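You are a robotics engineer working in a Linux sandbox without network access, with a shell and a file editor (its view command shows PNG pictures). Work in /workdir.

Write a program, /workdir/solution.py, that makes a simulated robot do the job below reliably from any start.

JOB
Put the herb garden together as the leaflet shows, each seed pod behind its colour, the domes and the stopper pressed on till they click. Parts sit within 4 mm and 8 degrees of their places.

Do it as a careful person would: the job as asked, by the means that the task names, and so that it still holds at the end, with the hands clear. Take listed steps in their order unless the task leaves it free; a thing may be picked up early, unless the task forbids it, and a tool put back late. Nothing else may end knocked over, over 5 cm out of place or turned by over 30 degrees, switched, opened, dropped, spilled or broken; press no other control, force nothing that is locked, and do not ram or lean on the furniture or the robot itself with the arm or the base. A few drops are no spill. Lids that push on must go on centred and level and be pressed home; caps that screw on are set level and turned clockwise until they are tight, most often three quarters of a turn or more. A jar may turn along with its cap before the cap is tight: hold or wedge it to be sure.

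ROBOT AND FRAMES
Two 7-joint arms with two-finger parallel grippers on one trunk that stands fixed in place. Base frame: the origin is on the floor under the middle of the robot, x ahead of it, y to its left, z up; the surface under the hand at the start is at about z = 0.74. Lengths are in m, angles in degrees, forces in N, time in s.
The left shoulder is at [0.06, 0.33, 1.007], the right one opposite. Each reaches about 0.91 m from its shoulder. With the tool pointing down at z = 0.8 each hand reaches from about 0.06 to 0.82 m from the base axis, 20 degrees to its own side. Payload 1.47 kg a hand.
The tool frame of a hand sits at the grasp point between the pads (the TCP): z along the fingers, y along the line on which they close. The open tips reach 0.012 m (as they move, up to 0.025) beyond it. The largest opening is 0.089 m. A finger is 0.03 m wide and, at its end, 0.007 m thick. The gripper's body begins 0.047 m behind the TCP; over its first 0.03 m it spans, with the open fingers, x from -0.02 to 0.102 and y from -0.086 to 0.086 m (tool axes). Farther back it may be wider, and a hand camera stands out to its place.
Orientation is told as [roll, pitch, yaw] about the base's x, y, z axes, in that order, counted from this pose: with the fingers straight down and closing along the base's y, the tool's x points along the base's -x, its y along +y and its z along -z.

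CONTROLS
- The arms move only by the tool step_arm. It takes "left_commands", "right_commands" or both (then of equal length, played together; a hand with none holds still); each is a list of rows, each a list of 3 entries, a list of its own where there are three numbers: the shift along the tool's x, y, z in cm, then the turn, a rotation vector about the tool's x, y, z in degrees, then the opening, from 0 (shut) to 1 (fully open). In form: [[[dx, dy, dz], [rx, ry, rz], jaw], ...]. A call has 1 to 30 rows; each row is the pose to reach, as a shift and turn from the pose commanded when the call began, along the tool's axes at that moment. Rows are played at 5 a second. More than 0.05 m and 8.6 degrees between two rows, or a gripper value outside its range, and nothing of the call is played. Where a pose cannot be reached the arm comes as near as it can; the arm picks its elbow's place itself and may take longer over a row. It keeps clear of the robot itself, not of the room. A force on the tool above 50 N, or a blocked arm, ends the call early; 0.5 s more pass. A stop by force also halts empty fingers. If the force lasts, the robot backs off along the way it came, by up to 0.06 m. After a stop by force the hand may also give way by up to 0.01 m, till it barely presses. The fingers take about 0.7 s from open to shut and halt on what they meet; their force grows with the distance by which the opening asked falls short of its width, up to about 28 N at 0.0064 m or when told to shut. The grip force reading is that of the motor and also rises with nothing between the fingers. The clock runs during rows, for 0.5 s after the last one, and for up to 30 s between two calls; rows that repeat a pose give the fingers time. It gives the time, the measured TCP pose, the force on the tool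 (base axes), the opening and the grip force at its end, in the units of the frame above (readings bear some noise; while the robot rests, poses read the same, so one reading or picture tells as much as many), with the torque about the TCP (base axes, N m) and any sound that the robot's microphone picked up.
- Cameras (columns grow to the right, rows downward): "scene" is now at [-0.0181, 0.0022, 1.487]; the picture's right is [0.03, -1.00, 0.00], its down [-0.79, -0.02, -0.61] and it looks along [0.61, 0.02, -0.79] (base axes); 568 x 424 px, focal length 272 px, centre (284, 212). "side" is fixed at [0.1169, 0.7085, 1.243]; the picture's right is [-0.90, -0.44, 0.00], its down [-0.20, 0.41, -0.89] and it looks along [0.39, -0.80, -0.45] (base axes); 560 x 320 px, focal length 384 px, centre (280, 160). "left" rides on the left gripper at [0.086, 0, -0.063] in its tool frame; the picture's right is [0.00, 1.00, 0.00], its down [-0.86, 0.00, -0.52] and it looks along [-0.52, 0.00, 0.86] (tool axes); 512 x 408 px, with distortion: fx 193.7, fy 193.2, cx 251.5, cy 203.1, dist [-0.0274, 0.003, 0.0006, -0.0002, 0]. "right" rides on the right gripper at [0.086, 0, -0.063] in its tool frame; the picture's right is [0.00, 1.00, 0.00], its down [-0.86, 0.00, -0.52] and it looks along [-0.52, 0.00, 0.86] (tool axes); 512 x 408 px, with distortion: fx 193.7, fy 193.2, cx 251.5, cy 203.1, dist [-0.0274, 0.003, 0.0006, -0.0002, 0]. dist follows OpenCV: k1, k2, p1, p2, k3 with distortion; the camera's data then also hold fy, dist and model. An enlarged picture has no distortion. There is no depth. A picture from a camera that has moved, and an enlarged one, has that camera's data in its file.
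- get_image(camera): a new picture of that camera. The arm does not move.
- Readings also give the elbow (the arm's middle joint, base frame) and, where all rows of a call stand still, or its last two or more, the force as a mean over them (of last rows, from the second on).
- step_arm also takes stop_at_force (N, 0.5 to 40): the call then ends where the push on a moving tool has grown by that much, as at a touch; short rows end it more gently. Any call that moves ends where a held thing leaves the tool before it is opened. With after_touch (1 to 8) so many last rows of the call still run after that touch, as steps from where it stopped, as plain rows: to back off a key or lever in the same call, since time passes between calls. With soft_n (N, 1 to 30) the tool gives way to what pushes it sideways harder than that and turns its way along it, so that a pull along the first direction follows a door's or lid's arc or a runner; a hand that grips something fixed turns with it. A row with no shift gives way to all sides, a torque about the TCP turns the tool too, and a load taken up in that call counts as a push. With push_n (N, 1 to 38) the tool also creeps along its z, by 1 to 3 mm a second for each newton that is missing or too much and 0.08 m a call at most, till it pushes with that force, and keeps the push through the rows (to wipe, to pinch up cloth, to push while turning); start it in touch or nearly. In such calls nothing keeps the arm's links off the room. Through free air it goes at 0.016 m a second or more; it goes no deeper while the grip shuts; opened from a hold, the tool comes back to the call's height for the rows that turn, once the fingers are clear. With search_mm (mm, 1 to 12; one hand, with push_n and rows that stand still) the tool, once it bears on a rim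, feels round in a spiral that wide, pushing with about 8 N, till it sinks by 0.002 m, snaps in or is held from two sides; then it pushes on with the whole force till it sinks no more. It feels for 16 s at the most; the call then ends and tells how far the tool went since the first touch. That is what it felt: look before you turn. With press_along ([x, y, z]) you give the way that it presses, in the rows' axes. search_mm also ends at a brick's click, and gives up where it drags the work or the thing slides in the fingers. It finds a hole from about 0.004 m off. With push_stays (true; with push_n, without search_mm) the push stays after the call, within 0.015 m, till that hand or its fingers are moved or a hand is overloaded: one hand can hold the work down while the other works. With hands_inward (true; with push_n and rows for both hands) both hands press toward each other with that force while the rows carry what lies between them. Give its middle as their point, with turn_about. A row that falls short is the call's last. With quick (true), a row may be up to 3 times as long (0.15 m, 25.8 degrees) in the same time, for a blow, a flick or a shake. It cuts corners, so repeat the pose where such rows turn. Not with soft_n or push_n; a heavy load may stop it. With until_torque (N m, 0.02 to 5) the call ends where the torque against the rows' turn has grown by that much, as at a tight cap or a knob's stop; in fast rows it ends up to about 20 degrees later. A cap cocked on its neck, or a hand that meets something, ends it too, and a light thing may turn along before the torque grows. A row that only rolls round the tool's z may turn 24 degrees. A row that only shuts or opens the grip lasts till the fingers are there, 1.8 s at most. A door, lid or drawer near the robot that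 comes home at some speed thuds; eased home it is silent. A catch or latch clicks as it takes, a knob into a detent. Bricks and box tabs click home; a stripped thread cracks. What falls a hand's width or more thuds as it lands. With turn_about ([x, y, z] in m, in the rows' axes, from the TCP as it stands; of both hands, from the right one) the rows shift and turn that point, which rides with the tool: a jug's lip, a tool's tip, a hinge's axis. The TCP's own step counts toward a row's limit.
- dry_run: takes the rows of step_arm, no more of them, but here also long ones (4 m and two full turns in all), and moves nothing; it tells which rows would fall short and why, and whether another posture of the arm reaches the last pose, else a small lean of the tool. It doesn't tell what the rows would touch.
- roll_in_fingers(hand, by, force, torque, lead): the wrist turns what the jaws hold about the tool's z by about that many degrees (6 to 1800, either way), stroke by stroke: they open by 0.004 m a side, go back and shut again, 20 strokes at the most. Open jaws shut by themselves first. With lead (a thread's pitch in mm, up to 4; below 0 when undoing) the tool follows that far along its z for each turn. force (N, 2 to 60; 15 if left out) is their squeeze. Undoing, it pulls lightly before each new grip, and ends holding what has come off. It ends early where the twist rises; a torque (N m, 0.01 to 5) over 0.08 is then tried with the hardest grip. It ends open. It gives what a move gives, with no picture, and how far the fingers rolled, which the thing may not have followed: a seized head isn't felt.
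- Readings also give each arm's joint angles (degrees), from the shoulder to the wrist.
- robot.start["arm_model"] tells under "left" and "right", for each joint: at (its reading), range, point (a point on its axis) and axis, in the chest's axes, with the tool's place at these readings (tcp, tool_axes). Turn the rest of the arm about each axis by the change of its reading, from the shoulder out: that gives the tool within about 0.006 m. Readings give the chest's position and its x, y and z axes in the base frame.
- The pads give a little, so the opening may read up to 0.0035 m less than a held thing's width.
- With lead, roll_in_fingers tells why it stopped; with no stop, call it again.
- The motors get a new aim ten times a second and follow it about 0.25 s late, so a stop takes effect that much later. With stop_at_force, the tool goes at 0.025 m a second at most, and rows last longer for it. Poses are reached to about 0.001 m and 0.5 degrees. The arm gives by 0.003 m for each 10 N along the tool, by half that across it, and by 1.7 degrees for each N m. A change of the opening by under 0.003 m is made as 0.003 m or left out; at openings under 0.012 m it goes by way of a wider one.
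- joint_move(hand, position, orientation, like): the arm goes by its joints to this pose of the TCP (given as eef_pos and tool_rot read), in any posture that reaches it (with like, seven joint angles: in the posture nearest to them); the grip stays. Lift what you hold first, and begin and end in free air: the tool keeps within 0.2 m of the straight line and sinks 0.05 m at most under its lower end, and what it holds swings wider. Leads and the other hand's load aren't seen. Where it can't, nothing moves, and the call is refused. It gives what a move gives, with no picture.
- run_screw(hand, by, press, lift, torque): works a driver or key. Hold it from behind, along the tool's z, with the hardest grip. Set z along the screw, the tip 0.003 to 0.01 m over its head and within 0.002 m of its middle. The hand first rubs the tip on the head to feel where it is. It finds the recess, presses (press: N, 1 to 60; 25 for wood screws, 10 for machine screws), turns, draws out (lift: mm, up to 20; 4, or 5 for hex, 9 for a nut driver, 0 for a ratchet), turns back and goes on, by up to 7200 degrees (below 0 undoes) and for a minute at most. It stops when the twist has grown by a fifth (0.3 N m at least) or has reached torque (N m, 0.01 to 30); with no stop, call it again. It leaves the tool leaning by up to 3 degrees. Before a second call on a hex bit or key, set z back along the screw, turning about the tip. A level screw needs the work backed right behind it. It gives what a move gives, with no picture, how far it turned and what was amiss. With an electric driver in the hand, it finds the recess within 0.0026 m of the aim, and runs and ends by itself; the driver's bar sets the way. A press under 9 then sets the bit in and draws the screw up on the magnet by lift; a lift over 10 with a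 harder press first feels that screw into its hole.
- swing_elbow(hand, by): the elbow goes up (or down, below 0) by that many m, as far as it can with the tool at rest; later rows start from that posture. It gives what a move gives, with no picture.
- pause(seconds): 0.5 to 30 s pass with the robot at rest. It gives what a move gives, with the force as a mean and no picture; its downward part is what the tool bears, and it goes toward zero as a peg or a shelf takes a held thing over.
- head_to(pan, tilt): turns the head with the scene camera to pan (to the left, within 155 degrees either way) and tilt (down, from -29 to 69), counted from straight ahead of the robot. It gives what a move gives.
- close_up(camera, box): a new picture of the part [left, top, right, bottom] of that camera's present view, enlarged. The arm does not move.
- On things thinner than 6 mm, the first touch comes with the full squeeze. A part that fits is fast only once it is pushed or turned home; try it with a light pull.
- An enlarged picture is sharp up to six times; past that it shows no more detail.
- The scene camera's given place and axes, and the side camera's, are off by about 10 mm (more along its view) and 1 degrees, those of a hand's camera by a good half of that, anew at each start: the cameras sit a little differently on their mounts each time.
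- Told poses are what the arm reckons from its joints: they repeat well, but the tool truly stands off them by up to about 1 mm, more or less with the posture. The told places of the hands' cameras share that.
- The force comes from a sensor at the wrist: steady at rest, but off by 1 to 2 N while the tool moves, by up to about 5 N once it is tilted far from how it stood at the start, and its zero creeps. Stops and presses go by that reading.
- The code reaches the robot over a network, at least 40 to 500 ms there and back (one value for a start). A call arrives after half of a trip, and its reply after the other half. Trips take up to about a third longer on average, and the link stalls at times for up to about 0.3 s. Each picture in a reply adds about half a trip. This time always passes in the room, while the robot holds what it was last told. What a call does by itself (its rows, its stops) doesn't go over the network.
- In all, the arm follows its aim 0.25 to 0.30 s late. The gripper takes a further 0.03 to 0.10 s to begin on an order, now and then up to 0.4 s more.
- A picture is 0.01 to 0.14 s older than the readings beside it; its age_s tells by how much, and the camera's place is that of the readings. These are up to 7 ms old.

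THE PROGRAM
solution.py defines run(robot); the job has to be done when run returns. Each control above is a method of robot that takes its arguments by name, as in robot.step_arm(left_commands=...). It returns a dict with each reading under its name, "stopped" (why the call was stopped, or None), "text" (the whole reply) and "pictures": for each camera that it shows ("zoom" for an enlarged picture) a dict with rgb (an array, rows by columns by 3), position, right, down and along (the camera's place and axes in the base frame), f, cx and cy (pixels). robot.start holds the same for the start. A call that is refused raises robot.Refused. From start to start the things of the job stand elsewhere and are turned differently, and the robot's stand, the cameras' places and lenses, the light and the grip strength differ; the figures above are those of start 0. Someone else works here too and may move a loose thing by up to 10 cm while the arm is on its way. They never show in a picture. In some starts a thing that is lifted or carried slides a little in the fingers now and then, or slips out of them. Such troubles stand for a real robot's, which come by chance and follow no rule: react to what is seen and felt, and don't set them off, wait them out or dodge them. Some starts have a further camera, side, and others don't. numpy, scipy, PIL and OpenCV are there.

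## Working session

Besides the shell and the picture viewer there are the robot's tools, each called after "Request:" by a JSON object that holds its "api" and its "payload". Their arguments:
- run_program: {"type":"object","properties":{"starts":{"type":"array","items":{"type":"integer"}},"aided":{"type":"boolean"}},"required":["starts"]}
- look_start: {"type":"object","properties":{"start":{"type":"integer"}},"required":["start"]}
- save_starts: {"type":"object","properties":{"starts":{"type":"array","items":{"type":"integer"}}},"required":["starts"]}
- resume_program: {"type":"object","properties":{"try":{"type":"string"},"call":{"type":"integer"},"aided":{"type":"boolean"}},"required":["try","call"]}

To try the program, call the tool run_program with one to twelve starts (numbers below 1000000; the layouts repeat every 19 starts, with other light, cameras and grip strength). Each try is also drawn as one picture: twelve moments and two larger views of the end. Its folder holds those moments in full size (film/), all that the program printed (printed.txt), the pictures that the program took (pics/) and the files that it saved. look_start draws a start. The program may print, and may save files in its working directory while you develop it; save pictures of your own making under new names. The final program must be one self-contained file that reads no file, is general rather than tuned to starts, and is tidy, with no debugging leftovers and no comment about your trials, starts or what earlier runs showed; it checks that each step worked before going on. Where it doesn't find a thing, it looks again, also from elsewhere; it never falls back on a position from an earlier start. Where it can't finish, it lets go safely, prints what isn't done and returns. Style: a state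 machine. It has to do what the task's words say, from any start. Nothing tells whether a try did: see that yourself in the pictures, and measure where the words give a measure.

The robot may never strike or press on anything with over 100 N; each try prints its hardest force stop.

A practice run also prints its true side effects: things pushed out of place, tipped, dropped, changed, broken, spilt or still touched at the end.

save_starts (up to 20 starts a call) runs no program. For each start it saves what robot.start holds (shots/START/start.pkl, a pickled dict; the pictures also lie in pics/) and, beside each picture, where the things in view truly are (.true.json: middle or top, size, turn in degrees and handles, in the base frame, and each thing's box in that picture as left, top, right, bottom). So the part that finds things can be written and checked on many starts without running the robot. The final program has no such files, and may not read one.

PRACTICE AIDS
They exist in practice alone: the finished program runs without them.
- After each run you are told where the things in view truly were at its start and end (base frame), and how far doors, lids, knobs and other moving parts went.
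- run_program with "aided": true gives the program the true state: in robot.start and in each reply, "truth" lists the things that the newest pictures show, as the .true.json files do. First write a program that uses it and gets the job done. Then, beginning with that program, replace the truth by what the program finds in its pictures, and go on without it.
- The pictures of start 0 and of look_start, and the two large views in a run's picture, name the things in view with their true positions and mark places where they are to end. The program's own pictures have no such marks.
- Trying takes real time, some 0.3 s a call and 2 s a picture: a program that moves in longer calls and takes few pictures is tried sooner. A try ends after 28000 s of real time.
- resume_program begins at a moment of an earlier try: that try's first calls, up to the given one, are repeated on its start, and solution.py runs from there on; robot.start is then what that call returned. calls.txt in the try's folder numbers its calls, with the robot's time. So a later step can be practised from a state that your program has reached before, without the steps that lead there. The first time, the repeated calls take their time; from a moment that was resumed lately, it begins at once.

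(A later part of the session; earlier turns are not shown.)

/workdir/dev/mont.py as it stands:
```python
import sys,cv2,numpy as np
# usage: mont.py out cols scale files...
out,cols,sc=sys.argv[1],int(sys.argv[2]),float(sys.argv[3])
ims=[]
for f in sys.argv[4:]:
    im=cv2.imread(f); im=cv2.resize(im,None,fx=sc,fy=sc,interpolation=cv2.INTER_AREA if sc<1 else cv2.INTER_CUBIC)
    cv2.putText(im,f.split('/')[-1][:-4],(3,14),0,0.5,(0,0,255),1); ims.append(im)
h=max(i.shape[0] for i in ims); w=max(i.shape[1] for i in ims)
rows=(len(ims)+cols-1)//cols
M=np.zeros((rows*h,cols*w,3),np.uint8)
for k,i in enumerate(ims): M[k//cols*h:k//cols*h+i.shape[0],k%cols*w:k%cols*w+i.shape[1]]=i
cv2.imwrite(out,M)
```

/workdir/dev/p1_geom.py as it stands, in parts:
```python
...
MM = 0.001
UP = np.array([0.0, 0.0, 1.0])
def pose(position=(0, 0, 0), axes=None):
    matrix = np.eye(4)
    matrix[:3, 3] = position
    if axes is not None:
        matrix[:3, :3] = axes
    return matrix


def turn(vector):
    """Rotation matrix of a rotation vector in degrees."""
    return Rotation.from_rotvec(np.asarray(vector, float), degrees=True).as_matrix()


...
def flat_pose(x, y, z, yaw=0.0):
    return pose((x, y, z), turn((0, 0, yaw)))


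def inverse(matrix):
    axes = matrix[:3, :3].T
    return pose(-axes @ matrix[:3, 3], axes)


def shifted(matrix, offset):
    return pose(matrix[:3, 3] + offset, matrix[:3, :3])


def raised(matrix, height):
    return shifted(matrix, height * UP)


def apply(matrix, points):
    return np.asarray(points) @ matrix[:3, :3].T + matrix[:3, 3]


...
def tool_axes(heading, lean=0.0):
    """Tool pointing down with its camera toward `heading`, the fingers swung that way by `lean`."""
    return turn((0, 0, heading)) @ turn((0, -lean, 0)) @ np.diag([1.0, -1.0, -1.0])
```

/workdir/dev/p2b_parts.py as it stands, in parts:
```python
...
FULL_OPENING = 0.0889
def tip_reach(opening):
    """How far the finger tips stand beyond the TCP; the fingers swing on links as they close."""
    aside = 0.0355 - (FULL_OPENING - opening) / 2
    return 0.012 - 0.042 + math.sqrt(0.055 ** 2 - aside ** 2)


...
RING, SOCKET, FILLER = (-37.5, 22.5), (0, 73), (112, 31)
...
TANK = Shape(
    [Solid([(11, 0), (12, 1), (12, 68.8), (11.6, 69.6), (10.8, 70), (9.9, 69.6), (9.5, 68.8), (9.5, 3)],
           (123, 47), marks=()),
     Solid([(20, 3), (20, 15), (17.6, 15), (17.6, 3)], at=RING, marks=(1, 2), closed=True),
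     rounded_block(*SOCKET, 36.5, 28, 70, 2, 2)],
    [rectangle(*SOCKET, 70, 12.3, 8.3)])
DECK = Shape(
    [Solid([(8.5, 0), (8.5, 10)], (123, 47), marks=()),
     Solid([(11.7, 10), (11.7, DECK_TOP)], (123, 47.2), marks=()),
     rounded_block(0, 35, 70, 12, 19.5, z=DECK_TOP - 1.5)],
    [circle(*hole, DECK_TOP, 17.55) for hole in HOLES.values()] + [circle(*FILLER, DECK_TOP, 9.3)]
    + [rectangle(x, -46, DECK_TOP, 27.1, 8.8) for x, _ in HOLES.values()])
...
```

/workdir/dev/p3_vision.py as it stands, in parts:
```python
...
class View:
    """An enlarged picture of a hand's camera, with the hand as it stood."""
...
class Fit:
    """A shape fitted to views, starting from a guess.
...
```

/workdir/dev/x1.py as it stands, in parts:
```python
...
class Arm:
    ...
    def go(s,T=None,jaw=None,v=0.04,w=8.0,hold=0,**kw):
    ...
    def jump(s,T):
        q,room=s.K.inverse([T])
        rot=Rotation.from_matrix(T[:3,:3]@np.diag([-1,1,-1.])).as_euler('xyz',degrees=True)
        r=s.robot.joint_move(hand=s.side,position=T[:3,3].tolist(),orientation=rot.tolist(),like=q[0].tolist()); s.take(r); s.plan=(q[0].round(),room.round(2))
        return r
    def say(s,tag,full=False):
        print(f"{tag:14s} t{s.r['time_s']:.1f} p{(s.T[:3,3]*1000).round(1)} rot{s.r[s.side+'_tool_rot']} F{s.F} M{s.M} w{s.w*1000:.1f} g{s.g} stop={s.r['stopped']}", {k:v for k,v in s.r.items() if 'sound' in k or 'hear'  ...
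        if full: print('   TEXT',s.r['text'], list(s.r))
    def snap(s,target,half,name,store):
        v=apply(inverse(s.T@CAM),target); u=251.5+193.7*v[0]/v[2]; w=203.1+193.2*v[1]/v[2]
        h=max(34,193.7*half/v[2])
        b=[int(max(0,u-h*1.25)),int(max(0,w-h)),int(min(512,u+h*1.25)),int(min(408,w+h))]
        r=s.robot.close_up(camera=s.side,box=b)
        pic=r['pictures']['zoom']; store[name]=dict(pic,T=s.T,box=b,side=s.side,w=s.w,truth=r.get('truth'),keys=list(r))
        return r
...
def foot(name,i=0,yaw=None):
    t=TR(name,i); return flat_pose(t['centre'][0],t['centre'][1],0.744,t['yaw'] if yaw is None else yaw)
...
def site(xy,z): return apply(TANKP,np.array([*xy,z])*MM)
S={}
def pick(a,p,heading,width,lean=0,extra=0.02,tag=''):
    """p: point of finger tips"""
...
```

Request:
{"api": "resume_program", "payload": {"try": "runs/007_start0", "call": 16, "aided": true}}

```text
start 0: the program ran to its end; ended at 51 s after 14 calls; force stops 0; side effects: none; picture: runs/009_start0/film.png
truly, at the start (base frame, m): herb garden tank middle [0.582, -0.07, 0.775], turned -90.0 degrees; filter cartridge middle [0.623, 0.33, 0.77], turned -87.0 degrees; grow deck middle [0.519, 0.191, 0.76], turned 3.0 degrees; net basket middle [0.396, 0.317, 0.766], turned -87.0 degrees; basil seed pod middle [0.388, -0.4, 0.772], turned -91.0 degrees; net basket middle [0.472, 0.321, 0.766], turned -87.0 degrees; chive seed pod middle [0.389, -0.275, 0.772], turned -91.0 degrees; net basket middle [0.548, 0.326, 0.766], turned -87.0 degrees; thyme seed pod middle [0.388, -0.337, 0.772], turned -91.0 degrees; lamp post middle [0.509, -0.484, 0.752], turned -91.0 degrees; grow lamp middle [0.54, -0.393, 0.761], turned 179.0 degrees; sprouting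 dome middle [0.633, -0.275, 0.761], turned -91.0 degrees; sprouting dome middle [0.556, -0.274, 0.761], turned -91.0 degrees; sprouting dome middle [0.466, -0.273, 0.761], turned -91.0 degrees; filler stopper middle [0.457, -0.429, 0.755], turned -91.0 degrees; brown parts tray middle [0.51, -0.372, 0.747], turned -91.0 degrees
truly, at the end (base frame, m): herb garden tank middle [0.582, -0.07, 0.775], turned -90.0 degrees; filter cartridge middle [0.59, -0.033, 0.773], turned -67.0 degrees; grow deck middle [0.519, 0.191, 0.76], turned 3.0 degrees; net basket middle [0.396, 0.317, 0.766], turned -87.0 degrees; basil seed pod middle [0.388, -0.4, 0.772], turned -91.0 degrees; net basket middle [0.472, 0.321, 0.766], turned -87.0 degrees; chive seed pod middle [0.389, -0.275, 0.772], turned -91.0 degrees; net basket middle [0.548, 0.326, 0.766], turned -87.0 degrees; thyme seed pod middle [0.388, -0.337, 0.772], turned -91.0 degrees; lamp post middle [0.509, -0.484, 0.752], turned -91.0 degrees; grow lamp middle [0.54, -0.393, 0.761], turned 179.0 degrees; sprouting dome middle [0.633, -0.275, 0.761], turned -91.0 degrees; sprouting dome middle [0.556, -0.274, 0.761], turned -91.0 degrees; sprouting dome middle [0.466, -0.273, 0.761], turned -91.0 degrees; filler stopper middle [0.457, -0.429, 0.755], turned -91.0 degrees; herb garden leaflet middle [0.853, -0.029, 0.873], turned -77.0 degrees
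start          t21.1 p[591.5 -33.  812.7] rot[-0.1, 0.3, 179.7] F[ 0.5 -0.2  0.2] M[-0.01  0.04  0.  ] w32.0 g28.2 stop=None {}
  4N           t23.6 p[591.4 -33.  812.6] rot[-0.1, 0.5, 179.7] F[0.4 0.6 2.7] M[ 0.    0.01 -0.02] w32.0 g28.3 stop=None {}
[]
  6N           t26.1 p[591.3 -32.9 811.9] rot[-0.1, 0.5, 179.8] F[-0.5  1.2  5.2] M[ 0.04  0.06 -0.01] w32.0 g27.4 stop=None {}
[]
  8N           t28.6 p[591.4 -32.8 809. ] rot[0.1, 0.5, 179.7] F[-1.5  0.8  8.1] M[ 0.05  0.04 -0.01] w32.0 g28.0 stop=None {}
[]
  10N          t31.0 p[591.3 -32.8 808.9] rot[0.1, 0.7, 179.7] F[-1.   1.3 10.3] M[ 0.06  0.08 -0.01] w32.0 g27.6 stop=None {}
[]
  12N          t33.5 p[591.3 -32.9 805.7] rot[0.1, 0.6, 179.7] F[-1.   1.2 10.7] M[0.07 0.11 0.  ] w32.0 g27.9 stop=None {}
[]
  15N          t35.9 p[591.4 -33.1 805.6] rot[-0.1, 0.6, 179.7] F[-0.9  1.2 14.9] M[0.05 0.17 0.  ] w32.0 g27.6 stop=None {}
[]
  20N          t38.4 p[591.4 -33.1 805.6] rot[-0.1, 0.9, 179.7] F[-1.2  0.  19.2] M[0.17 0.14 0.03] w32.0 g27.6 stop=None {}
[]
  25N          t40.8 p[591.3 -33.  805.5] rot[0.2, 1.3, 179.7] F[-0.6  0.  24.6] M[0.16 0.11 0.  ] w32.0 g27.8 stop=None {}
[]
  30N          t43.3 p[591.2 -33.  805.4] rot[0.4, 1.5, 179.7] F[-1.2  0.1 29.1] M[0.12 0.12 0.  ] w32.0 g28.0 stop=None {}
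[]
rest           t44.5 p[591.2 -33.  805.4] rot[0.5, 1.5, 179.7] F[-1.2  0.3 29.1] M[0.11 0.13 0.  ] w32.0 g27.7 stop=None {}
[{'name': 'herb garden tank', 'centre': [0.582, -0.07, 0.775], 'size': [0.27, 0.147, 0.07], 'yaw': -90.0, 'tilt': 0, 'foot_top_z': [0.74, 0.81]}, {'name': 'filter cartridge', 'centre': [0.59, -0.033, 0.773], 'size': [0.032, 0.032, 0.052], 'yaw': -67.0, 'tilt': 0, 'foot_top_z': [0.747, 0.799]}, {'name': 'herb garden leaflet', 'centre': [0.853, -0.029, 0.873], 'size': [0.42, 0.193, 0.265], 'yaw': -77.0, 'tilt': 0, 'foot_top_z': [0.74, 1.005]}]
```

```bash
cd /workdir/dev; cat > r3.py <<'EOF'
def press(a,forces,tag):
    for n in forces:
        a.go(hold=7,push_n=n,soft_n=1.5,press_along=list(map(float,a.T[:3,:3].T@-UP)))
        a.say(f'  {tag} {n}N'); x=[k for k in a.r['text'].split('\n') if not k.startswith(('left_','right_','chest','head','time','left joints','right joints'))]
        if x: print(x, [k for k in a.r if not k.startswith(('left_','right_'))])
def put2(a,T,width,forces=(),tag='',clear=0.1,pre=0.02,look=None,over=0.012):
    look=T[:3,3]-0.03*UP if look is None else look
    a.jump(raised(T,clear)); a.go(raised(T,pre),hold=2); a.go(raised(T,pre),hold=2); a.say(tag+' over'); a.snap(look,0.05,tag+'over',S)
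    a.go(raised(T,-over),v=0.003,stop_at_force=3); a.say(tag+' touch'); print('   dz',((a.T-T)[:3,3]*1000).round(1))
    a.snap(look,0.05,tag+'touch',S)
    if forces:
        press(a,forces,tag);  print('   dz',((a.T-T)[:3,3]*1000).round(1))
        a.snap(look,0.05,tag+'press',S)
        a.go(hold=7,push_n=1,soft_n=1.5,press_along=list(map(float,a.T[:3,:3].T@-UP))); a.say('relax')
    a.go(jaw=min(1,(width+0.015)/FULL_OPENING),hold=1); a.say(tag+' open')
    a.go(shifted(a.T,-0.06*a.T[:3,2])); r=a.snap(look,0.05,tag+'done',S)
    print([(t['name'],t['centre'],t['yaw'],t['tilt'],t['foot_top_z']) for t in r['truth'] if t['centre'][2]>0.78 and t['name'][:3]not in('her','net') or t['name'].endswith('tank')])
    a.go(raised(a.T,0.05))
def run(robot):
    np.set_printoptions(precision=4,suppress=True,linewidth=200)
    R=Arm(robot,'right'); L=Arm(robot,'left')
    B={'basil':(0.560,0.003),'chive':(0.559,-0.072),'thyme':(0.558,-0.147)}
    for n,h in B.items():
        P=foot(n+' seed pod',yaw=0)
        G=pick(R,P[:3,3]+UP*0.046,0,0.028,extra=0.016,tag=n)
        dst=flat_pose(*h,0.784,0)
        put2(R,dst@inverse(P)@G,0.028,forces=(4,10) if n=='basil' else (),tag=n,clear=0.1,pre=0.05)
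    for i,(n,h) in enumerate(B.items()):
        P=foot('sprouting dome',i,yaw=0)
        G=pick(R,P[:3,3]+UP*0.012,0,0.0434,tag='dome'+n)
        dst=flat_pose(*h,0.782+0.036,0)
        put2(R,dst@inverse(P)@G,0.0434,forces=(3,6,10,15,20,28),tag='dome'+n,clear=0.08,pre=0.025)
    P=foot('filler stopper',yaw=0)
    G=pick(R,P[:3,3]+UP*0.011,0,0.025,extra=0.014,tag='stop')
    dst=flat_pose(*site(FILLER,75-8),0)
    put2(R,dst@inverse(P)@G,0.025,forces=(3,6,10,15,20,28),tag='stop',clear=0.08,pre=0.02)
    pickle.dump(S,open('S.pkl','wb'))
EOF
cat p1_geom.py kin.py p2_shape.py p2b_parts.py p3_vision.py x1.py r3.py > ../solution.py; tail -2 ../runs/007_start0/calls.txt
```

```text
102 127.8 s step_arm
103 130.4 s joint_move
```

Request:
{"api": "resume_program", "payload": {"try": "runs/007_start0", "call": 103, "aided": true}}

```text
start 0: the program ran to its end; ended at 353 s after 169 calls; force stops 0; side effects: none; picture: runs/010_start0/film.png
truly, at the start (base frame, m): herb garden tank middle [0.582, -0.07, 0.775], turned -90.0 degrees; filter cartridge middle [0.623, 0.33, 0.77], turned -87.0 degrees; grow deck middle [0.519, 0.191, 0.76], turned 3.0 degrees; net basket middle [0.396, 0.317, 0.766], turned -87.0 degrees; basil seed pod middle [0.388, -0.4, 0.772], turned -91.0 degrees; net basket middle [0.472, 0.321, 0.766], turned -87.0 degrees; chive seed pod middle [0.389, -0.275, 0.772], turned -91.0 degrees; net basket middle [0.548, 0.326, 0.766], turned -87.0 degrees; thyme seed pod middle [0.388, -0.337, 0.772], turned -91.0 degrees; lamp post middle [0.509, -0.484, 0.752], turned -91.0 degrees; grow lamp middle [0.54, -0.393, 0.761], turned 179.0 degrees; sprouting dome middle [0.633, -0.275, 0.761], turned -91.0 degrees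; sprouting dome middle [0.556, -0.274, 0.761], turned -91.0 degrees; sprouting dome middle [0.466, -0.273, 0.761], turned -91.0 degrees; filler stopper middle [0.457, -0.429, 0.755], turned -91.0 degrees; brown parts tray middle [0.51, -0.372, 0.747], turned -91.0 degrees
truly, at the end (base frame, m): herb garden tank middle [0.577, -0.073, 0.775], turned -90.0 degrees; filter cartridge middle [0.586, -0.036, 0.779], turned -67.0 degrees; grow deck middle [0.563, -0.072, 0.818], turned -90.0 degrees; net basket middle [0.554, 0.003, 0.804], turned -131.0 degrees; basil seed pod middle [0.553, 0.003, 0.814], turned -92.0 degrees; net basket middle [0.553, -0.073, 0.804], turned -126.0 degrees; chive seed pod middle [0.552, -0.073, 0.814], turned -90.0 degrees; net basket middle [0.552, -0.148, 0.804], turned -126.0 degrees; thyme seed pod middle [0.551, -0.148, 0.814], turned -89.0 degrees; lamp post middle [0.509, -0.484, 0.752], turned -91.0 degrees; grow lamp middle [0.54, -0.393, 0.761], turned 179.0 degrees; sprouting dome middle [0.552, -0.148, 0.834], turned -87.0 degrees; sprouting dome middle [0.553, -0.073, 0.834], turned -92.0 degrees; sprouting dome middle [0.554, 0.003, 0.834], turned -92.0 degrees; filler stopper middle [0.593, -0.185, 0.818], turned -91.0 degrees; brown parts tray middle [0.51, -0.372, 0.747], turned -91.0 degrees
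4 -429.1  779.9] rot[0.0, 0.1, 179.9] F[-0.3  0.4  0.2] M[-0.06 -0.06 -0.01] w39.3 g0.0 stop=None {}
stop shut      t325.1 p[ 457.3 -429.2  780. ] rot[0.0, 0.1, 179.9] F[-0.5  0.2  0.4] M[-0.02 -0.1  -0.01] w24.7 g27.7 stop=None {}
stop up        t326.9 p[ 456.8 -429.9  900.2] rot[0.0, 0.2, 180.0] F[-0.3  0.5 -0.2] M[-0.05 -0.05 -0.02] w24.7 g28.2 stop=None {}
stop over      t331.3 p[ 599.3 -182.6  863.6] rot[0.0, 0.1, 180.0] F[-0.5  0.1 -0.1] M[-0.02 -0.08 -0.01] w24.7 g27.8 stop=None {}
stop touch     t333.4 p[ 599.  -182.9  850.2] rot[0.0, 0.1, 179.5] F[-0.3  0.2  0.1] M[-0.02 -0.07  0.  ] w24.7 g28.1 stop=stopped in row 7 (right hand): the force on the tool changed by as much as was asked; the commanded pose now lies on the row's line, as far along as the tool got {}
   dz [ 0.1 -0.1  7.2]
  stop 3N      t336.0 p[ 599.5 -182.7  850.2] rot[0.0, 0.1, 179.5] F[-1.2 -0.2  2.9] M[ 0.   -0.09  0.  ] w24.7 g27.6 stop=None {}
  stop 6N      t338.3 p[ 599.6 -182.8  850.5] rot[-0.1, 0.3, 179.5] F[-1.6 -0.2  6.5] M[-0.1  -0.07 -0.01] w24.7 g27.5 stop=None {}
  stop 10N     t340.5 p[ 599.6 -182.9  850.5] rot[-0.2, 0.5, 179.5] F[-2.   0.4 10.6] M[-0.02 -0.05 -0.01] w24.7 g28.1 stop=None {}
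  stop 15N     t342.8 p[ 599.7 -182.8  850.5] rot[0.0, 0.5, 179.5] F[-0.2  0.3 13.8] M[ 0.05 -0.07 -0.01] w24.7 g28.2 stop=None {}
  stop 20N     t345.0 p[ 599.6 -182.7  850.4] rot[0.1, 1.0, 179.5] F[-1.1  0.5 19.3] M[-0.08 -0.07 -0.03] w24.7 g27.6 stop=None {}
  stop 28N     t347.3 p[ 599.6 -182.7  850.2] rot[0.1, 1.4, 179.4] F[-0.9 -0.3 28.3] M[-0.01 -0.01  0.01] w24.7 g27.2 stop=None {}
   dz [0.7 0.1 7.2]
relax          t349.7 p[ 594.1 -184.6  847.3] rot[0.6, -0.2, 179.5] F[-0.5  0.1  0.1] M[-0.02 -0.08 -0.01] w24.7 g27.9 stop=None {}
stop open      t350.9 p[ 594.1 -184.6  847.2] rot[0.6, -0.2, 179.5] F[-0.4  0.2  0. ] M[-0.03 -0.06 -0.01] w39.5 g0.1 stop=None {}
[('herb garden tank', [0.577, -0.073, 0.775], -90.0, 0, [0.74, 0.81]), ('grow deck', [0.563, -0.072, 0.818], -90.0, 0, [0.802, 0.834]), ('basil seed pod', [0.553, 0.003, 0.814], -92.0, 0, [0.786, 0.842]), ('chive seed pod', [0.552, -0.073, 0.814], -90.0, 0, [0.786, 0.842]), ('thyme seed pod', [0.551, -0.148, 0.814], -89.0, 0, [0.786, 0.842]), ('sprouting dome', [0.552, -0.148, 0.834], -87.0, 0, [0.817, 0.852]), ('sprouting dome', [0.553, -0.073, 0.834], -92.0, 0, [0.817, 0.852]), ('sprouting dome', [0.554, 0.003, 0.834], -92.0, 0, [0.817, 0.852]), ('filler stopper', [0.593, -0.185, 0.818], -91.0, 0, [0.807, 0.829])]
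```

```bash
cd /workdir; grep -v "^\[(" runs/010_start0/printed.txt | cut -c1-150 | grep -vE " (at|up|open|over) " | head -80
```

```text
basil shut     t137.8 p[ 388.2 -400.4  814.2] rot[0.0, 0.1, 180.0] F[0.2 0.3 0.2] M[-0.04  0.03  0.  ] w28.1 g27.9 stop=None {}
basil touch    t150.9 p[560.    2.9 857. ] rot[-0.3, 0.1, -180.0] F[0.1 0.1 0.3] M[0.   0.   0.01] w28.1 g27.4 stop=stopped in row 19 (right hand): th
   dz [-0.2  0.3  2.8]
  basil 4N     t153.3 p[560.6   3.3 856.9] rot[-0.2, -0.2, 179.9] F[1.1 0.  2.7] M[-0.04 -0.03  0.  ] w28.1 g27.7 stop=None {}
  basil 10N    t155.6 p[560.5   3.7 856.9] rot[0.0, 0.0, 179.9] F[-1.2 -0.8 10.8] M[-0.08  0.    0.01] w28.1 g27.6 stop=None {}
   dz [0.3 1.1 2.7]
relax          t158.0 p[559.1   2.4 857.1] rot[0.1, -0.3, 179.9] F[0.2 0.2 0.3] M[ 0.    0.   -0.01] w28.1 g28.2 stop=None {}
chive shut     t169.0 p[ 389.1 -275.3  814.6] rot[0.0, 0.1, 179.9] F[-0.1  0.1  0.1] M[ 0.02 -0.04  0.01] w28.1 g27.5 stop=None {}
chive touch    t181.9 p[559.4 -72.6 857.3] rot[0.0, 0.1, 179.5] F[0.  0.1 0. ] M[ 0.   -0.03  0.  ] w28.1 g27.4 stop=stopped in row 18 (right hand): t
   dz [ 0.3 -0.3  2.7]
thyme shut     t192.7 p[ 387.7 -336.7  815.1] rot[0.0, -0.2, 180.0] F[0.  0.3 0. ] M[-0.03 -0.02  0.  ] w28.1 g27.8 stop=None {}
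thyme touch    t203.6 p[ 557.8 -146.6  857.5] rot[0.2, -0.1, 180.0] F[-0.1  0.2  0.1] M[-0.01 -0.03 -0.01] w28.1 g28.0 stop=stopped in row 18 (right h
   dz [0.1 0.1 2.4]
domebasil shut t214.4 p[ 466. -273.  779.] rot[0.1, 0.0, 180.0] F[ 0.   0.3 -0.1] M[-0.03 -0.01  0.01] w44.5 g27.7 stop=None {}
domebasil touch t223.7 p[560.5   2.5 860.6] rot[0.1, 0.0, -180.0] F[ 0.   0.  -0.2] M[ 0.01 -0.01  0.  ] w44.5 g28.0 stop=stopped in row 8 (right hand
   dz [ 0.5 -0.5  7.6]
  domebasil 3N t226.1 p[560.2   3.2 853.8] rot[0.0, 0.1, -180.0] F[-1.2 -0.2  3.3] M[-0.03 -0.03  0.  ] w44.5 g27.7 stop=None {}
  domebasil 6N t228.3 p[560.1   3.4 853.7] rot[-0.1, 0.2, -180.0] F[-0.7  0.   5.7] M[-0.01 -0.01  0.01] w44.5 g27.9 stop=None {}
  domebasil 10N t230.6 p[560.1   3.6 853.7] rot[0.1, 0.3, 180.0] F[-1.2 -0.8  9.6] M[ 0.   -0.04  0.01] w44.5 g28.0 stop=None {}
  domebasil 15N t232.8 p[560.    3.6 853.6] rot[0.0, 0.5, -180.0] F[-1.4 -0.8 14.5] M[-0.02  0.03  0.01] w44.5 g27.7 stop=None {}
  domebasil 20N t235.2 p[560.    3.6 852.5] rot[-0.1, 0.6, -180.0] F[-1.4 -0.4 19. ] M[-0.07  0.06  0.  ] w44.5 g28.1 stop=None {'heard': 'snap'}
['heard: snap'] ['stopped', 'text', 'time_s', "right joints allow a turn about the tool's z of", 'chest position', 'chest axes', 'head pan, tilt', 'he
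  domebasil 28N t237.4 p[560.2   3.4 846.4] rot[-0.5, 1.2, 180.0] F[ 0.6  0.1 24.1] M[ 0.   -0.07  0.02] w44.5 g27.8 stop=None {}
   dz [ 0.2  0.4 -6.6]
relax          t239.9 p[555.9   1.1 846.7] rot[-0.1, 0.6, -180.0] F[0.5 0.7 0.9] M[ 0.04 -0.02  0.  ] w44.5 g27.3 stop=None {}
domechive shut t251.8 p[ 556.1 -274.4  779.9] rot[-0.4, 0.0, 179.8] F[-0.4  0.1  0. ] M[-0.01 -0.07 -0.01] w44.5 g27.1 stop=None {}
domechive touch t260.3 p[559.6 -72.2 861.7] rot[-0.3, -0.2, 179.5] F[-0.4  0.1  0.5] M[-0.02 -0.03  0.01] w44.5 g27.6 stop=stopped in row 9 (right han
   dz [0.5 0.2 7.8]
  domechive 3N t262.7 p[559.3 -72.1 861.7] rot[-0.3, -0.1, 179.5] F[0.4 0.3 2.2] M[-0.09 -0.04  0.02] w44.5 g27.5 stop=None {}
  domechive 6N t264.9 p[559.6 -72.  861.5] rot[-0.2, -0.6, 179.5] F[0.4 0.5 5. ] M[-0.05  0.01  0.01] w44.5 g27.7 stop=None {}
  domechive 10N t267.2 p[560.2 -71.5 860.5] rot[0.5, -0.9, 179.5] F[0.9 0.3 9.1] M[-0.19  0.08  0.02] w44.5 g28.2 stop=None {}
  domechive 15N t269.5 p[559.5 -71.9 852.2] rot[-0.3, -0.3, 179.5] F[ 0.1  0.5 13.5] M[-0.16  0.    0.01] w44.5 g27.6 stop=None {'heard': 'snap'}
['heard: snap'] ['stopped', 'text', 'time_s', "right joints allow a turn about the tool's z of", 'chest position', 'chest axes', 'head pan, tilt', 'he
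  domechive 20N t271.7 p[559.5 -71.9 852.2] rot[-0.4, -0.1, 179.5] F[-0.8 -0.4 19. ] M[-0.17  0.05  0.01] w44.5 g27.7 stop=None {}
  domechive 28N t273.9 p[559.7 -72.  847.5] rot[-0.7, 0.4, 179.5] F[-1.5 -0.8 25.8] M[-0.09 -0.02  0.01] w44.5 g27.8 stop=None {}
   dz [ 0.6  0.4 -6.4]
relax          t276.3 p[555.2 -74.2 847.7] rot[-0.4, -0.5, 179.5] F[-0.4  0.1  0.8] M[-0.03 -0.03 -0.02] w44.5 g27.9 stop=None {}
domethyme shut t286.5 p[ 632.6 -275.2  779.3] rot[-0.1, -0.2, -179.6] F[-0.4  0.3  0.1] M[-0.04 -0.05  0.  ] w44.5 g27.5 stop=None {}
domethyme touch t296.5 p[ 557.6 -146.8  861.3] rot[0.0, -0.3, -179.4] F[-0.4  0.   0.4] M[ 0.   -0.07 -0.01] w44.5 g27.7 stop=stopped in row 8 (right 
   dz [-0.   0.4  8. ]
  domethyme 3N t298.9 p[ 557.7 -146.5  861.3] rot[0.1, -0.3, -179.4] F[-1.2 -0.2  4.4] M[-0.09  0.01 -0.01] w44.5 g28.0 stop=None {}
  domethyme 6N t301.1 p[ 557.8 -146.5  861.2] rot[0.1, -0.3, -179.4] F[-1.9 -0.5  5.6] M[-0.11  0.02 -0.02] w44.5 g27.9 stop=None {}
  domethyme 10N t303.4 p[ 558.4 -146.5  861.1] rot[0.1, -0.1, -179.4] F[-1.9  0.2  9.6] M[-0.15  0.07 -0.03] w44.5 g27.9 stop=None {}
  domethyme 15N t305.6 p[ 558.7 -146.   860.3] rot[0.5, 0.3, -179.4] F[-1.3 -0.1 14.7] M[-0.26  0.05 -0.01] w44.5 g28.0 stop=None {}
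  domethyme 20N t307.9 p[ 559.8 -145.7  858.7] rot[1.0, 0.3, -179.9] F[-1.5  0.6 19.8] M[-0.42  0.06 -0.03] w44.7 g28.0 stop=None {}
  domethyme 28N t310.1 p[ 558.3 -147.   844. ] rot[-0.7, 0.8, -179.9] F[-2.9 -2.4 25.9] M[-0.14  0.02  0.  ] w44.5 g27.4 stop=None {'heard': 'snap'}
['heard: snap'] ['stopped', 'text', 'time_s', "right joints allow a turn about the tool's z of", 'chest position', 'chest axes', 'head pan, tilt', 'he
   dz [ 0.7  0.2 -9.3]
relax          t312.7 p[ 553.1 -148.8  844.2] rot[-1.2, 0.4, -179.7] F[0.1 0.3 0.8] M[-0.06 -0.09 -0.01] w44.5 g27.8 stop=None {}
stop shut      t325.1 p[ 457.3 -429.2  780. ] rot[0.0, 0.1, 179.9] F[-0.5  0.2  0.4] M[-0.02 -0.1  -0.01] w24.7 g27.7 stop=None {}
stop touch     t333.4 p[ 599.  -182.9  850.2] rot[0.0, 0.1, 179.5] F[-0.3  0.2  0.1] M[-0.02 -0.07  0.  ] w24.7 g28.1 stop=stopped in row 7 (right han
   dz [ 0.1 -0.1  7.2]
  stop 3N      t336.0 p[ 599.5 -182.7  850.2] rot[0.0, 0.1, 179.5] F[-1.2 -0.2  2.9] M[ 0.   -0.09  0.  ] w24.7 g27.6 stop=None {}
  stop 6N      t338.3 p[ 599.6 -182.8  850.5] rot[-0.1, 0.3, 179.5] F[-1.6 -0.2  6.5] M[-0.1  -0.07 -0.01] w24.7 g27.5 stop=None {}
  stop 10N     t340.5 p[ 599.6 -182.9  850.5] rot[-0.2, 0.5, 179.5] F[-2.   0.4 10.6] M[-0.02 -0.05 -0.01] w24.7 g28.1 stop=None {}
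  stop 15N     t342.8 p[ 599.7 -182.8  850.5] rot[0.0, 0.5, 179.5] F[-0.2  0.3 13.8] M[ 0.05 -0.07 -0.01] w24.7 g28.2 stop=None {}
  stop 20N     t345.0 p[ 599.6 -182.7  850.4] rot[0.1, 1.0, 179.5] F[-1.1  0.5 19.3] M[-0.08 -0.07 -0.03] w24.7 g27.6 stop=None {}
  stop 28N     t347.3 p[ 599.6 -182.7  850.2] rot[0.1, 1.4, 179.4] F[-0.9 -0.3 28.3] M[-0.01 -0.01  0.01] w24.7 g27.2 stop=None {}
   dz [0.7 0.1 7.2]
relax          t349.7 p[ 594.1 -184.6  847.3] rot[0.6, -0.2, 179.5] F[-0.5  0.1  0.1] M[-0.02 -0.08 -0.01] w24.7 g27.9 stop=None {}
```

```bash
cd /workdir/dev; python - <<'EOF'
s=open('r3.py').read()
s=s[:s.index('def run')]
open('x2.py','w').write(s)
EOF
cat > r4.py <<'EOF'
def run(robot):
    global TANKP
    np.set_printoptions(precision=4,suppress=True,linewidth=200)
    R=Arm(robot,'right'); L=Arm(robot,'left')
    mm=lambda m:pose(np.array(m[:3])*MM,turn(m[3:6]))
    class H: pass
    def view(a,name):
        h=H(); h.pose,h.opening,h.mount=S[name]['T'],S[name]['w'],mm([-3.1,4.55,3.7,-0.57,-0.06,0.71]); return View(S[name],h)
    TANKP=flat_pose(.5625,-.0728,.74,-90.2)
    # press the stopper with the finger tips
    p=site(FILLER,89); T=pose(p+UP*tip_reach(0),tool_axes(0))
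    R.go(jaw=0,hold=3); R.jump(raised(T,0.03)); R.go(raised(T,0.008),hold=1); R.go(raised(T,-0.01),v=0.003,stop_at_force=3); R.say('touch'); R.snap(p,0.04,'sp',S)
    for n in (5,10,15,20,25,30):
        R.go(hold=7,push_n=n); R.say(f'{n}')
        if 'heard' in R.r: break
    R.go(raised(R.T,0.02),v=0.004); R.say('up'); r=R.snap(p,0.04,'sp2',S); print([t for t in r['truth'] if t['name'][:4] in ('fill','herb')])
    R.go(raised(R.T,0.08),jaw=1)
    R.jump(pose((0.60,-0.07,0.92),tool_axes(0,15))); R.go(hold=1); R.snap(site(SOCKET,70),0.06,'sock',S); v=view(R,'sock')
    f=Fit([v],TANK,TANKP,[3,3,0.5,0,0,1],others=[(DECK,raised(TANKP,0.061))]); print(f.change,f.quality); TANKP=f.pose
    # post
    PO=flat_pose(0.509,-0.484,0.752,-1)@pose((0.095,0,0),np.array([[0,0,-1],[1,0,0],[0,-1,0.]])); print(np.linalg.det(PO[:3,:3]))
    tip=apply(PO,[0,0,0.135]); tip[2]=0.744+0.0135
    G=pick(R,tip,-1,0.024,lean=50,tag='post')
    dst=TANKP@flat_pose(0,0.073,0.070,180)
    for k in (0,180):
        T=dst@flat_pose(0,0,0,k)@inverse(PO)@G; print(k,T[:3,2],R.K.inverse([T]))
        if T[0,2]>0: break
    R.go(raised(R.T,0.1))
    R.jump(raised(T,0.06)); R.go(raised(T,0.01),hold=2); R.go(raised(T,0.01),hold=2); R.say('over'); R.snap(site(SOCKET,75),0.04,'postover',S)
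    R.go(raised(T,-0.07),v=0.003,stop_at_force=3); R.say('touch'); print('   dz',((R.T-T)[:3,3]*1000).round(1)); R.snap(site(SOCKET,75),0.04,'posttouch',S)
    pickle.dump(S,open('S.pkl','wb'))
EOF
cat p1_geom.py kin.py p2_shape.py p2b_parts.py p3_vision.py x1.py x2.py r4.py > ../solution.py; tail -1 ../runs/010_start0/calls.txt
```

```text
272 353.3 s step_arm
```

Request:
{"api": "resume_program", "payload": {"try": "runs/010_start0", "call": 272, "aided": true}}

```text
start 0: the program ran to its end; ended at 392 s after 30 calls; force stops 0; side effects: garden post is still touched; picture: runs/011_start0/film.png
truly, at the start (base frame, m): herb garden tank middle [0.582, -0.07, 0.775], turned -90.0 degrees; filter cartridge middle [0.623, 0.33, 0.77], turned -87.0 degrees; grow deck middle [0.519, 0.191, 0.76], turned 3.0 degrees; net basket middle [0.396, 0.317, 0.766], turned -87.0 degrees; basil seed pod middle [0.388, -0.4, 0.772], turned -91.0 degrees; net basket middle [0.472, 0.321, 0.766], turned -87.0 degrees; chive seed pod middle [0.389, -0.275, 0.772], turned -91.0 degrees; net basket middle [0.548, 0.326, 0.766], turned -87.0 degrees; thyme seed pod middle [0.388, -0.337, 0.772], turned -91.0 degrees; lamp post middle [0.509, -0.484, 0.752], turned -91.0 degrees; grow lamp middle [0.54, -0.393, 0.761], turned 179.0 degrees; sprouting dome middle [0.633, -0.275, 0.761], turned -91.0 degrees; sprouting dome middle [0.556, -0.274, 0.761], turned -91.0 degrees; sprouting dome middle [0.466, -0.273, 0.761], turned -91.0 degrees; filler stopper middle [0.457, -0.429, 0.755], turned -91.0 degrees; brown parts tray middle [0.51, -0.372, 0.747], turned -91.0 degrees
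truly, at the end (base frame, m): herb garden tank middle [0.577, -0.073, 0.775], turned -90.0 degrees; grow deck middle [0.563, -0.073, 0.818], turned -90.0 degrees; net basket middle [0.554, 0.003, 0.804], turned -130.0 degrees; basil seed pod middle [0.554, 0.003, 0.814], turned -92.0 degrees; net basket middle [0.554, -0.073, 0.804], turned -126.0 degrees; chive seed pod middle [0.553, -0.073, 0.814], turned -89.0 degrees; net basket middle [0.553, -0.148, 0.804], turned -126.0 degrees; thyme seed pod middle [0.552, -0.149, 0.814], turned -89.0 degrees; lamp post middle [0.637, -0.074, 0.905], turned 90.0 degrees; grow lamp middle [0.544, -0.387, 0.761], turned 179.0 degrees; sprouting dome middle [0.553, -0.148, 0.834], turned -87.0 degrees; sprouting dome middle [0.554, -0.073, 0.834], turned -91.0 degrees; sprouting dome middle [0.554, 0.003, 0.834], turned -92.0 degrees; filler stopper middle [0.594, -0.185, 0.817], turned -91.0 degrees; herb garden leaflet middle [0.853, -0.029, 0.873], turned -77.0 degrees; brown parts tray middle [0.514, -0.367, 0.747], turned -91.0 degrees
touch          t358.7 p[ 593.1 -184.7  854.6] rot[0.0, 0.1, 180.0] F[-0.5 -0.1  0.5] M[ 0.01 -0.08  0.  ] w0.0 g22.1 stop=stopped in row 4 (right hand): the force on the tool changed by as much as was asked; the commanded pose now lies on the row's line, as far along as the tool got {}
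5              t361.2 p[ 593.5 -184.6  854.5] rot[0.0, 0.2, 180.0] F[-1.8 -0.5  5.1] M[-0.02  0.02  0.01] w0.0 g22.0 stop=None {}
10             t363.4 p[ 593.9 -184.3  854.2] rot[-0.1, 0.3, -180.0] F[-3.1 -0.2  9.5] M[0.   0.03 0.01] w0.0 g21.9 stop=None {}
15             t365.7 p[ 594.9 -184.3  853.2] rot[-0.1, 0.4, -180.0] F[-4.6 -0.8 15.4] M[-0.02  0.13  0.01] w0.0 g22.2 stop=None {'heard': 'snap'}
up             t367.3 p[ 592.8 -185.   863.3] rot[0.0, 0.1, 180.0] F[-0.4  0.3 -0.8] M[-0.04 -0.05 -0.01] w0.0 g22.6 stop=None {}
[{'name': 'herb garden tank', 'centre': [0.577, -0.073, 0.775], 'size': [0.27, 0.147, 0.07], 'yaw': -90.0, 'tilt': 0, 'foot_top_z': [0.74, 0.81]}, {'name': 'filler stopper', 'centre': [0.594, -0.185, 0.817], 'size': [0.025, 0.025, 0.022], 'yaw': -91.0, 'tilt': 0, 'foot_top_z': [0.806, 0.828]}, {'name': 'herb garden leaflet', 'centre': [0.853, -0.029, 0.873], 'size': [0.42, 0.193, 0.265], 'yaw': -77.0, 'tilt': 0, 'foot_top_z': [0.74, 1.005]}]
[ 1.5348  1.4729  0.0583  0.     -0.      0.4505] 0.6248028968966584
1.0
post at        t379.4 p[ 451.5 -484.8  778.4] rot[1.1, 50.6, 179.9] F[-1.  -0.9  9.1] M[-0.25 -0.13  0.  ] w45.2 g1.5 stop=None {}
post shut      t381.1 p[ 451.8 -484.5  779.6] rot[0.6, 50.8, 179.8] F[-3.   1.3 13.4] M[-0.11 -0.12  0.03] w24.4 g27.5 stop=None {}
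post up        t382.9 p[ 450.  -482.3  887.6] rot[-0.3, 49.2, 178.6] F[-0.5 -0.1 -0.9] M[ 0.01 -0.05  0.01] w24.4 g27.9 stop=None {}
0 [-0.632  -0.0024 -0.775 ] (array([[-62.8142,  28.2886,  79.7512, 145.9532, 225.548 ,   6.4024, 162.7462]]), array([-1.]))
180 [ 0.632   0.0024 -0.775 ] (array([[  29.7543,    9.2529,   -3.1668,  119.4431,  -47.3016,   21.9052, -114.005 ]]), array([0.8957]))
over           t390.4 p[610.4 -72.9 972.7] rot[-0.2, -39.3, 0.5] F[-0.5  0.1 -0.9] M[-0.01 -0.08 -0.01] w23.9 g28.0 stop=None {}
touch          t392.1 p[610.5 -72.8 966.1] rot[-0.2, -39.4, 0.5] F[-0.4 -0.1  0.3] M[-0.06 -0.1  -0.02] w23.9 g27.9 stop=stopped in row 5 (right hand): the force on the tool changed by as much as was asked; the commanded pose now lies on the row's line, as far along as the tool got {}
   dz [ 1.1 -0.2  3.9]
```

```bash
cd /workdir; P=runs/011_start0/pics; python dev/mont.py pics/m.png 3 1 $(ls $P/*zoom.png | tail -9)
```

```text
(no output)
```

View /workdir/pics/m.png

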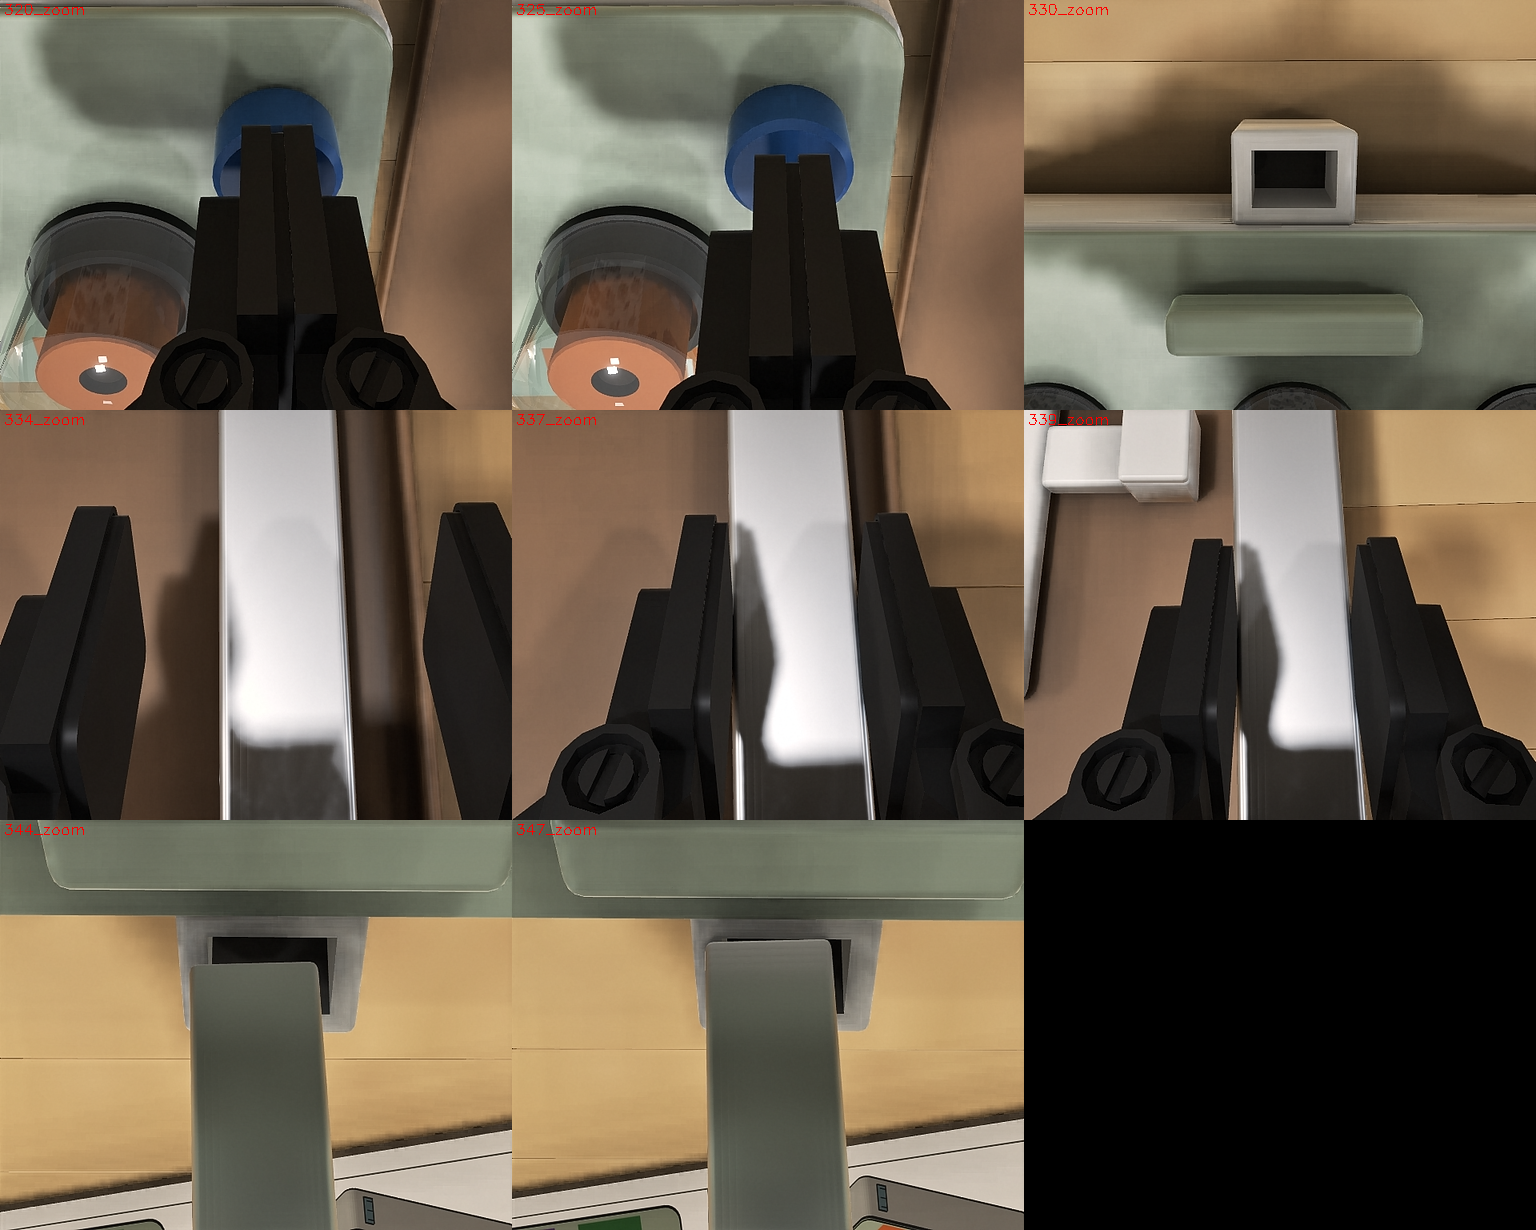

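```bash
cd /workdir/dev; grep -n "" ../runs/011_start0/calls.txt | sed -n 280,292p; cat > r5.py <<'EOF'
def run(robot):
    global TANKP
    np.set_printoptions(precision=3,suppress=True,linewidth=200)
    R=Arm(robot,'right'); L=Arm(robot,'left')
    mm=lambda m:pose(np.array(m[:3])*MM,turn(m[3:6]))
    class H: pass
    def view(a,name):
        h=H(); h.pose,h.opening,h.mount=S[name]['T'],S[name]['w'],mm([-3.1,4.55,3.7,-0.57,-0.06,0.71]); return View(S[name],h)
    TANKP=flat_pose(.5625,-.0728,.74,-90.2)
    R.jump(pose((0.60,-0.07,0.92),tool_axes(0,15))); R.go(hold=1); R.snap(site(SOCKET,70),0.06,'sock',S); v=view(R,'sock')
    f=Fit([v],TANK,TANKP,[3,3,0.5,0,0,1],others=[(DECK,raised(TANKP,0.061))]); print(f.change,f.quality); TANKP=f.pose
    # probe the rim: shut fingers, 14 mm across
    R.go(jaw=0,hold=3)
    R.jump(pose((0.39,-0.484,0.85),tool_axes(-1)))
    for off in (0,10,12,14,16,18,20,24):
        T=pose((0.39,-0.482-off*MM,0.762+tip_reach(0)),tool_axes(-1)); R.go(T,hold=1); R.go(T,hold=1)
        R.go(raised(T,-0.022),v=0.003,stop_at_force=2); print('outer face',-0.482-R.T[1,3]+0.007,'tip z',R.T[2,3]-tip_reach(0))
        R.go(T)
    for lean in (25,50):
        Rm=tool_axes(-1,lean); T=pose(np.array((0.39,-0.465,0.78))-Rm[:,2]*tip_reach(0),Rm); R.go(raised(R.T,0.03)); R.go(T,hold=1)
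        R.go(raised(T,-0.04),v=0.003,stop_at_force=2); print('lean',lean,'tip',R.T[:3,3]+R.T[:3,2]*tip_reach(0),'box corner',15*math.sin(math.radians(lean)))
        R.go(T)
    R.go(raised(R.T,0.1))
    pickle.dump(S,open('S.pkl','wb'))
EOF
cat p1_geom.py kin.py p2_shape.py p2b_parts.py p3_vision.py x1.py x2.py r5.py > ../solution.py
```

```text
280:280 365.7 s step_arm
281:281 367.3 s step_arm
282:282 367.4 s close_up
283:283 368.5 s step_arm
284:284 369.9 s joint_move
285:285 371.0 s step_arm
286:286 371.1 s close_up
287:287 372.5 s step_arm
288:288 376.8 s joint_move
289:289 378.0 s step_arm
290:290 378.1 s close_up
291:291 379.4 s step_arm
292:292 381.1 s step_arm
```

Request:
{"api": "resume_program", "payload": {"try": "runs/011_start0", "call": 283, "aided": true}}

```text
start 0: the program ran to its end; ended at 432 s after 46 calls; force stops 0; side effects: none; picture: runs/012_start0/film.png
truly, at the start (base frame, m): herb garden tank middle [0.582, -0.07, 0.775], turned -90.0 degrees; filter cartridge middle [0.623, 0.33, 0.77], turned -87.0 degrees; grow deck middle [0.519, 0.191, 0.76], turned 3.0 degrees; net basket middle [0.396, 0.317, 0.766], turned -87.0 degrees; basil seed pod middle [0.388, -0.4, 0.772], turned -91.0 degrees; net basket middle [0.472, 0.321, 0.766], turned -87.0 degrees; chive seed pod middle [0.389, -0.275, 0.772], turned -91.0 degrees; net basket middle [0.548, 0.326, 0.766], turned -87.0 degrees; thyme seed pod middle [0.388, -0.337, 0.772], turned -91.0 degrees; lamp post middle [0.509, -0.484, 0.752], turned -91.0 degrees; grow lamp middle [0.54, -0.393, 0.761], turned 179.0 degrees; sprouting dome middle [0.633, -0.275, 0.761], turned -91.0 degrees; sprouting dome middle [0.556, -0.274, 0.761], turned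 -91.0 degrees; sprouting dome middle [0.466, -0.273, 0.761], turned -91.0 degrees; filler stopper middle [0.457, -0.429, 0.755], turned -91.0 degrees; brown parts tray middle [0.51, -0.372, 0.747], turned -91.0 degrees
truly, at the end (base frame, m): herb garden tank middle [0.577, -0.073, 0.775], turned -90.0 degrees; grow deck middle [0.563, -0.073, 0.818], turned -90.0 degrees; net basket middle [0.554, 0.003, 0.804], turned -130.0 degrees; basil seed pod middle [0.554, 0.003, 0.814], turned -92.0 degrees; net basket middle [0.554, -0.073, 0.804], turned -126.0 degrees; chive seed pod middle [0.553, -0.073, 0.814], turned -89.0 degrees; net basket middle [0.553, -0.148, 0.804], turned -126.0 degrees; thyme seed pod middle [0.552, -0.149, 0.814], turned -89.0 degrees; lamp post middle [0.509, -0.484, 0.752], turned -91.0 degrees; grow lamp middle [0.54, -0.393, 0.761], turned 179.0 degrees; sprouting dome middle [0.553, -0.148, 0.834], turned -87.0 degrees; sprouting dome middle [0.554, -0.073, 0.834], turned -91.0 degrees; sprouting dome middle [0.554, 0.003, 0.834], turned -92.0 degrees; filler stopper middle [0.594, -0.185, 0.817], turned -91.0 degrees; brown parts tray middle [0.51, -0.372, 0.747], turned -91.0 degrees; teal t-shirt middle [0.706, 0.549, 0.777], its own corners (two of the hem, then the upper outer ends) [[0.623, 0.54, 0.746], [0.693, 0.554, 0.745], [0.752, 0.452, 0.745], [0.647, 0.624, 0.745]], the middle of its top edge [0.794, 0.524, 0.746], 20% lying open
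[1.252 1.347 0.345 0.    0.    0.145] 0.6773100208599733
outer face 0.0065 tip z 0.7449330901930099
outer face 0.01680000000000003 tip z 0.7449330901930099
outer face 0.018800000000000032 tip z 0.7448330901930099
outer face 0.021300000000000034 tip z 0.7470330901930099
outer face 0.022400000000000024 tip z 0.7472330901930099
outer face 0.024800000000000037 tip z 0.7471330901930099
outer face 0.026900000000000028 tip z 0.7538330901930099
outer face 0.03129999999999999 tip z 0.7548330901930099
lean 25 tip [ 0.39  -0.465  0.751] box corner 6.339273926110492
lean 50 tip [ 0.391 -0.465  0.755] box corner 11.49066664678467
```

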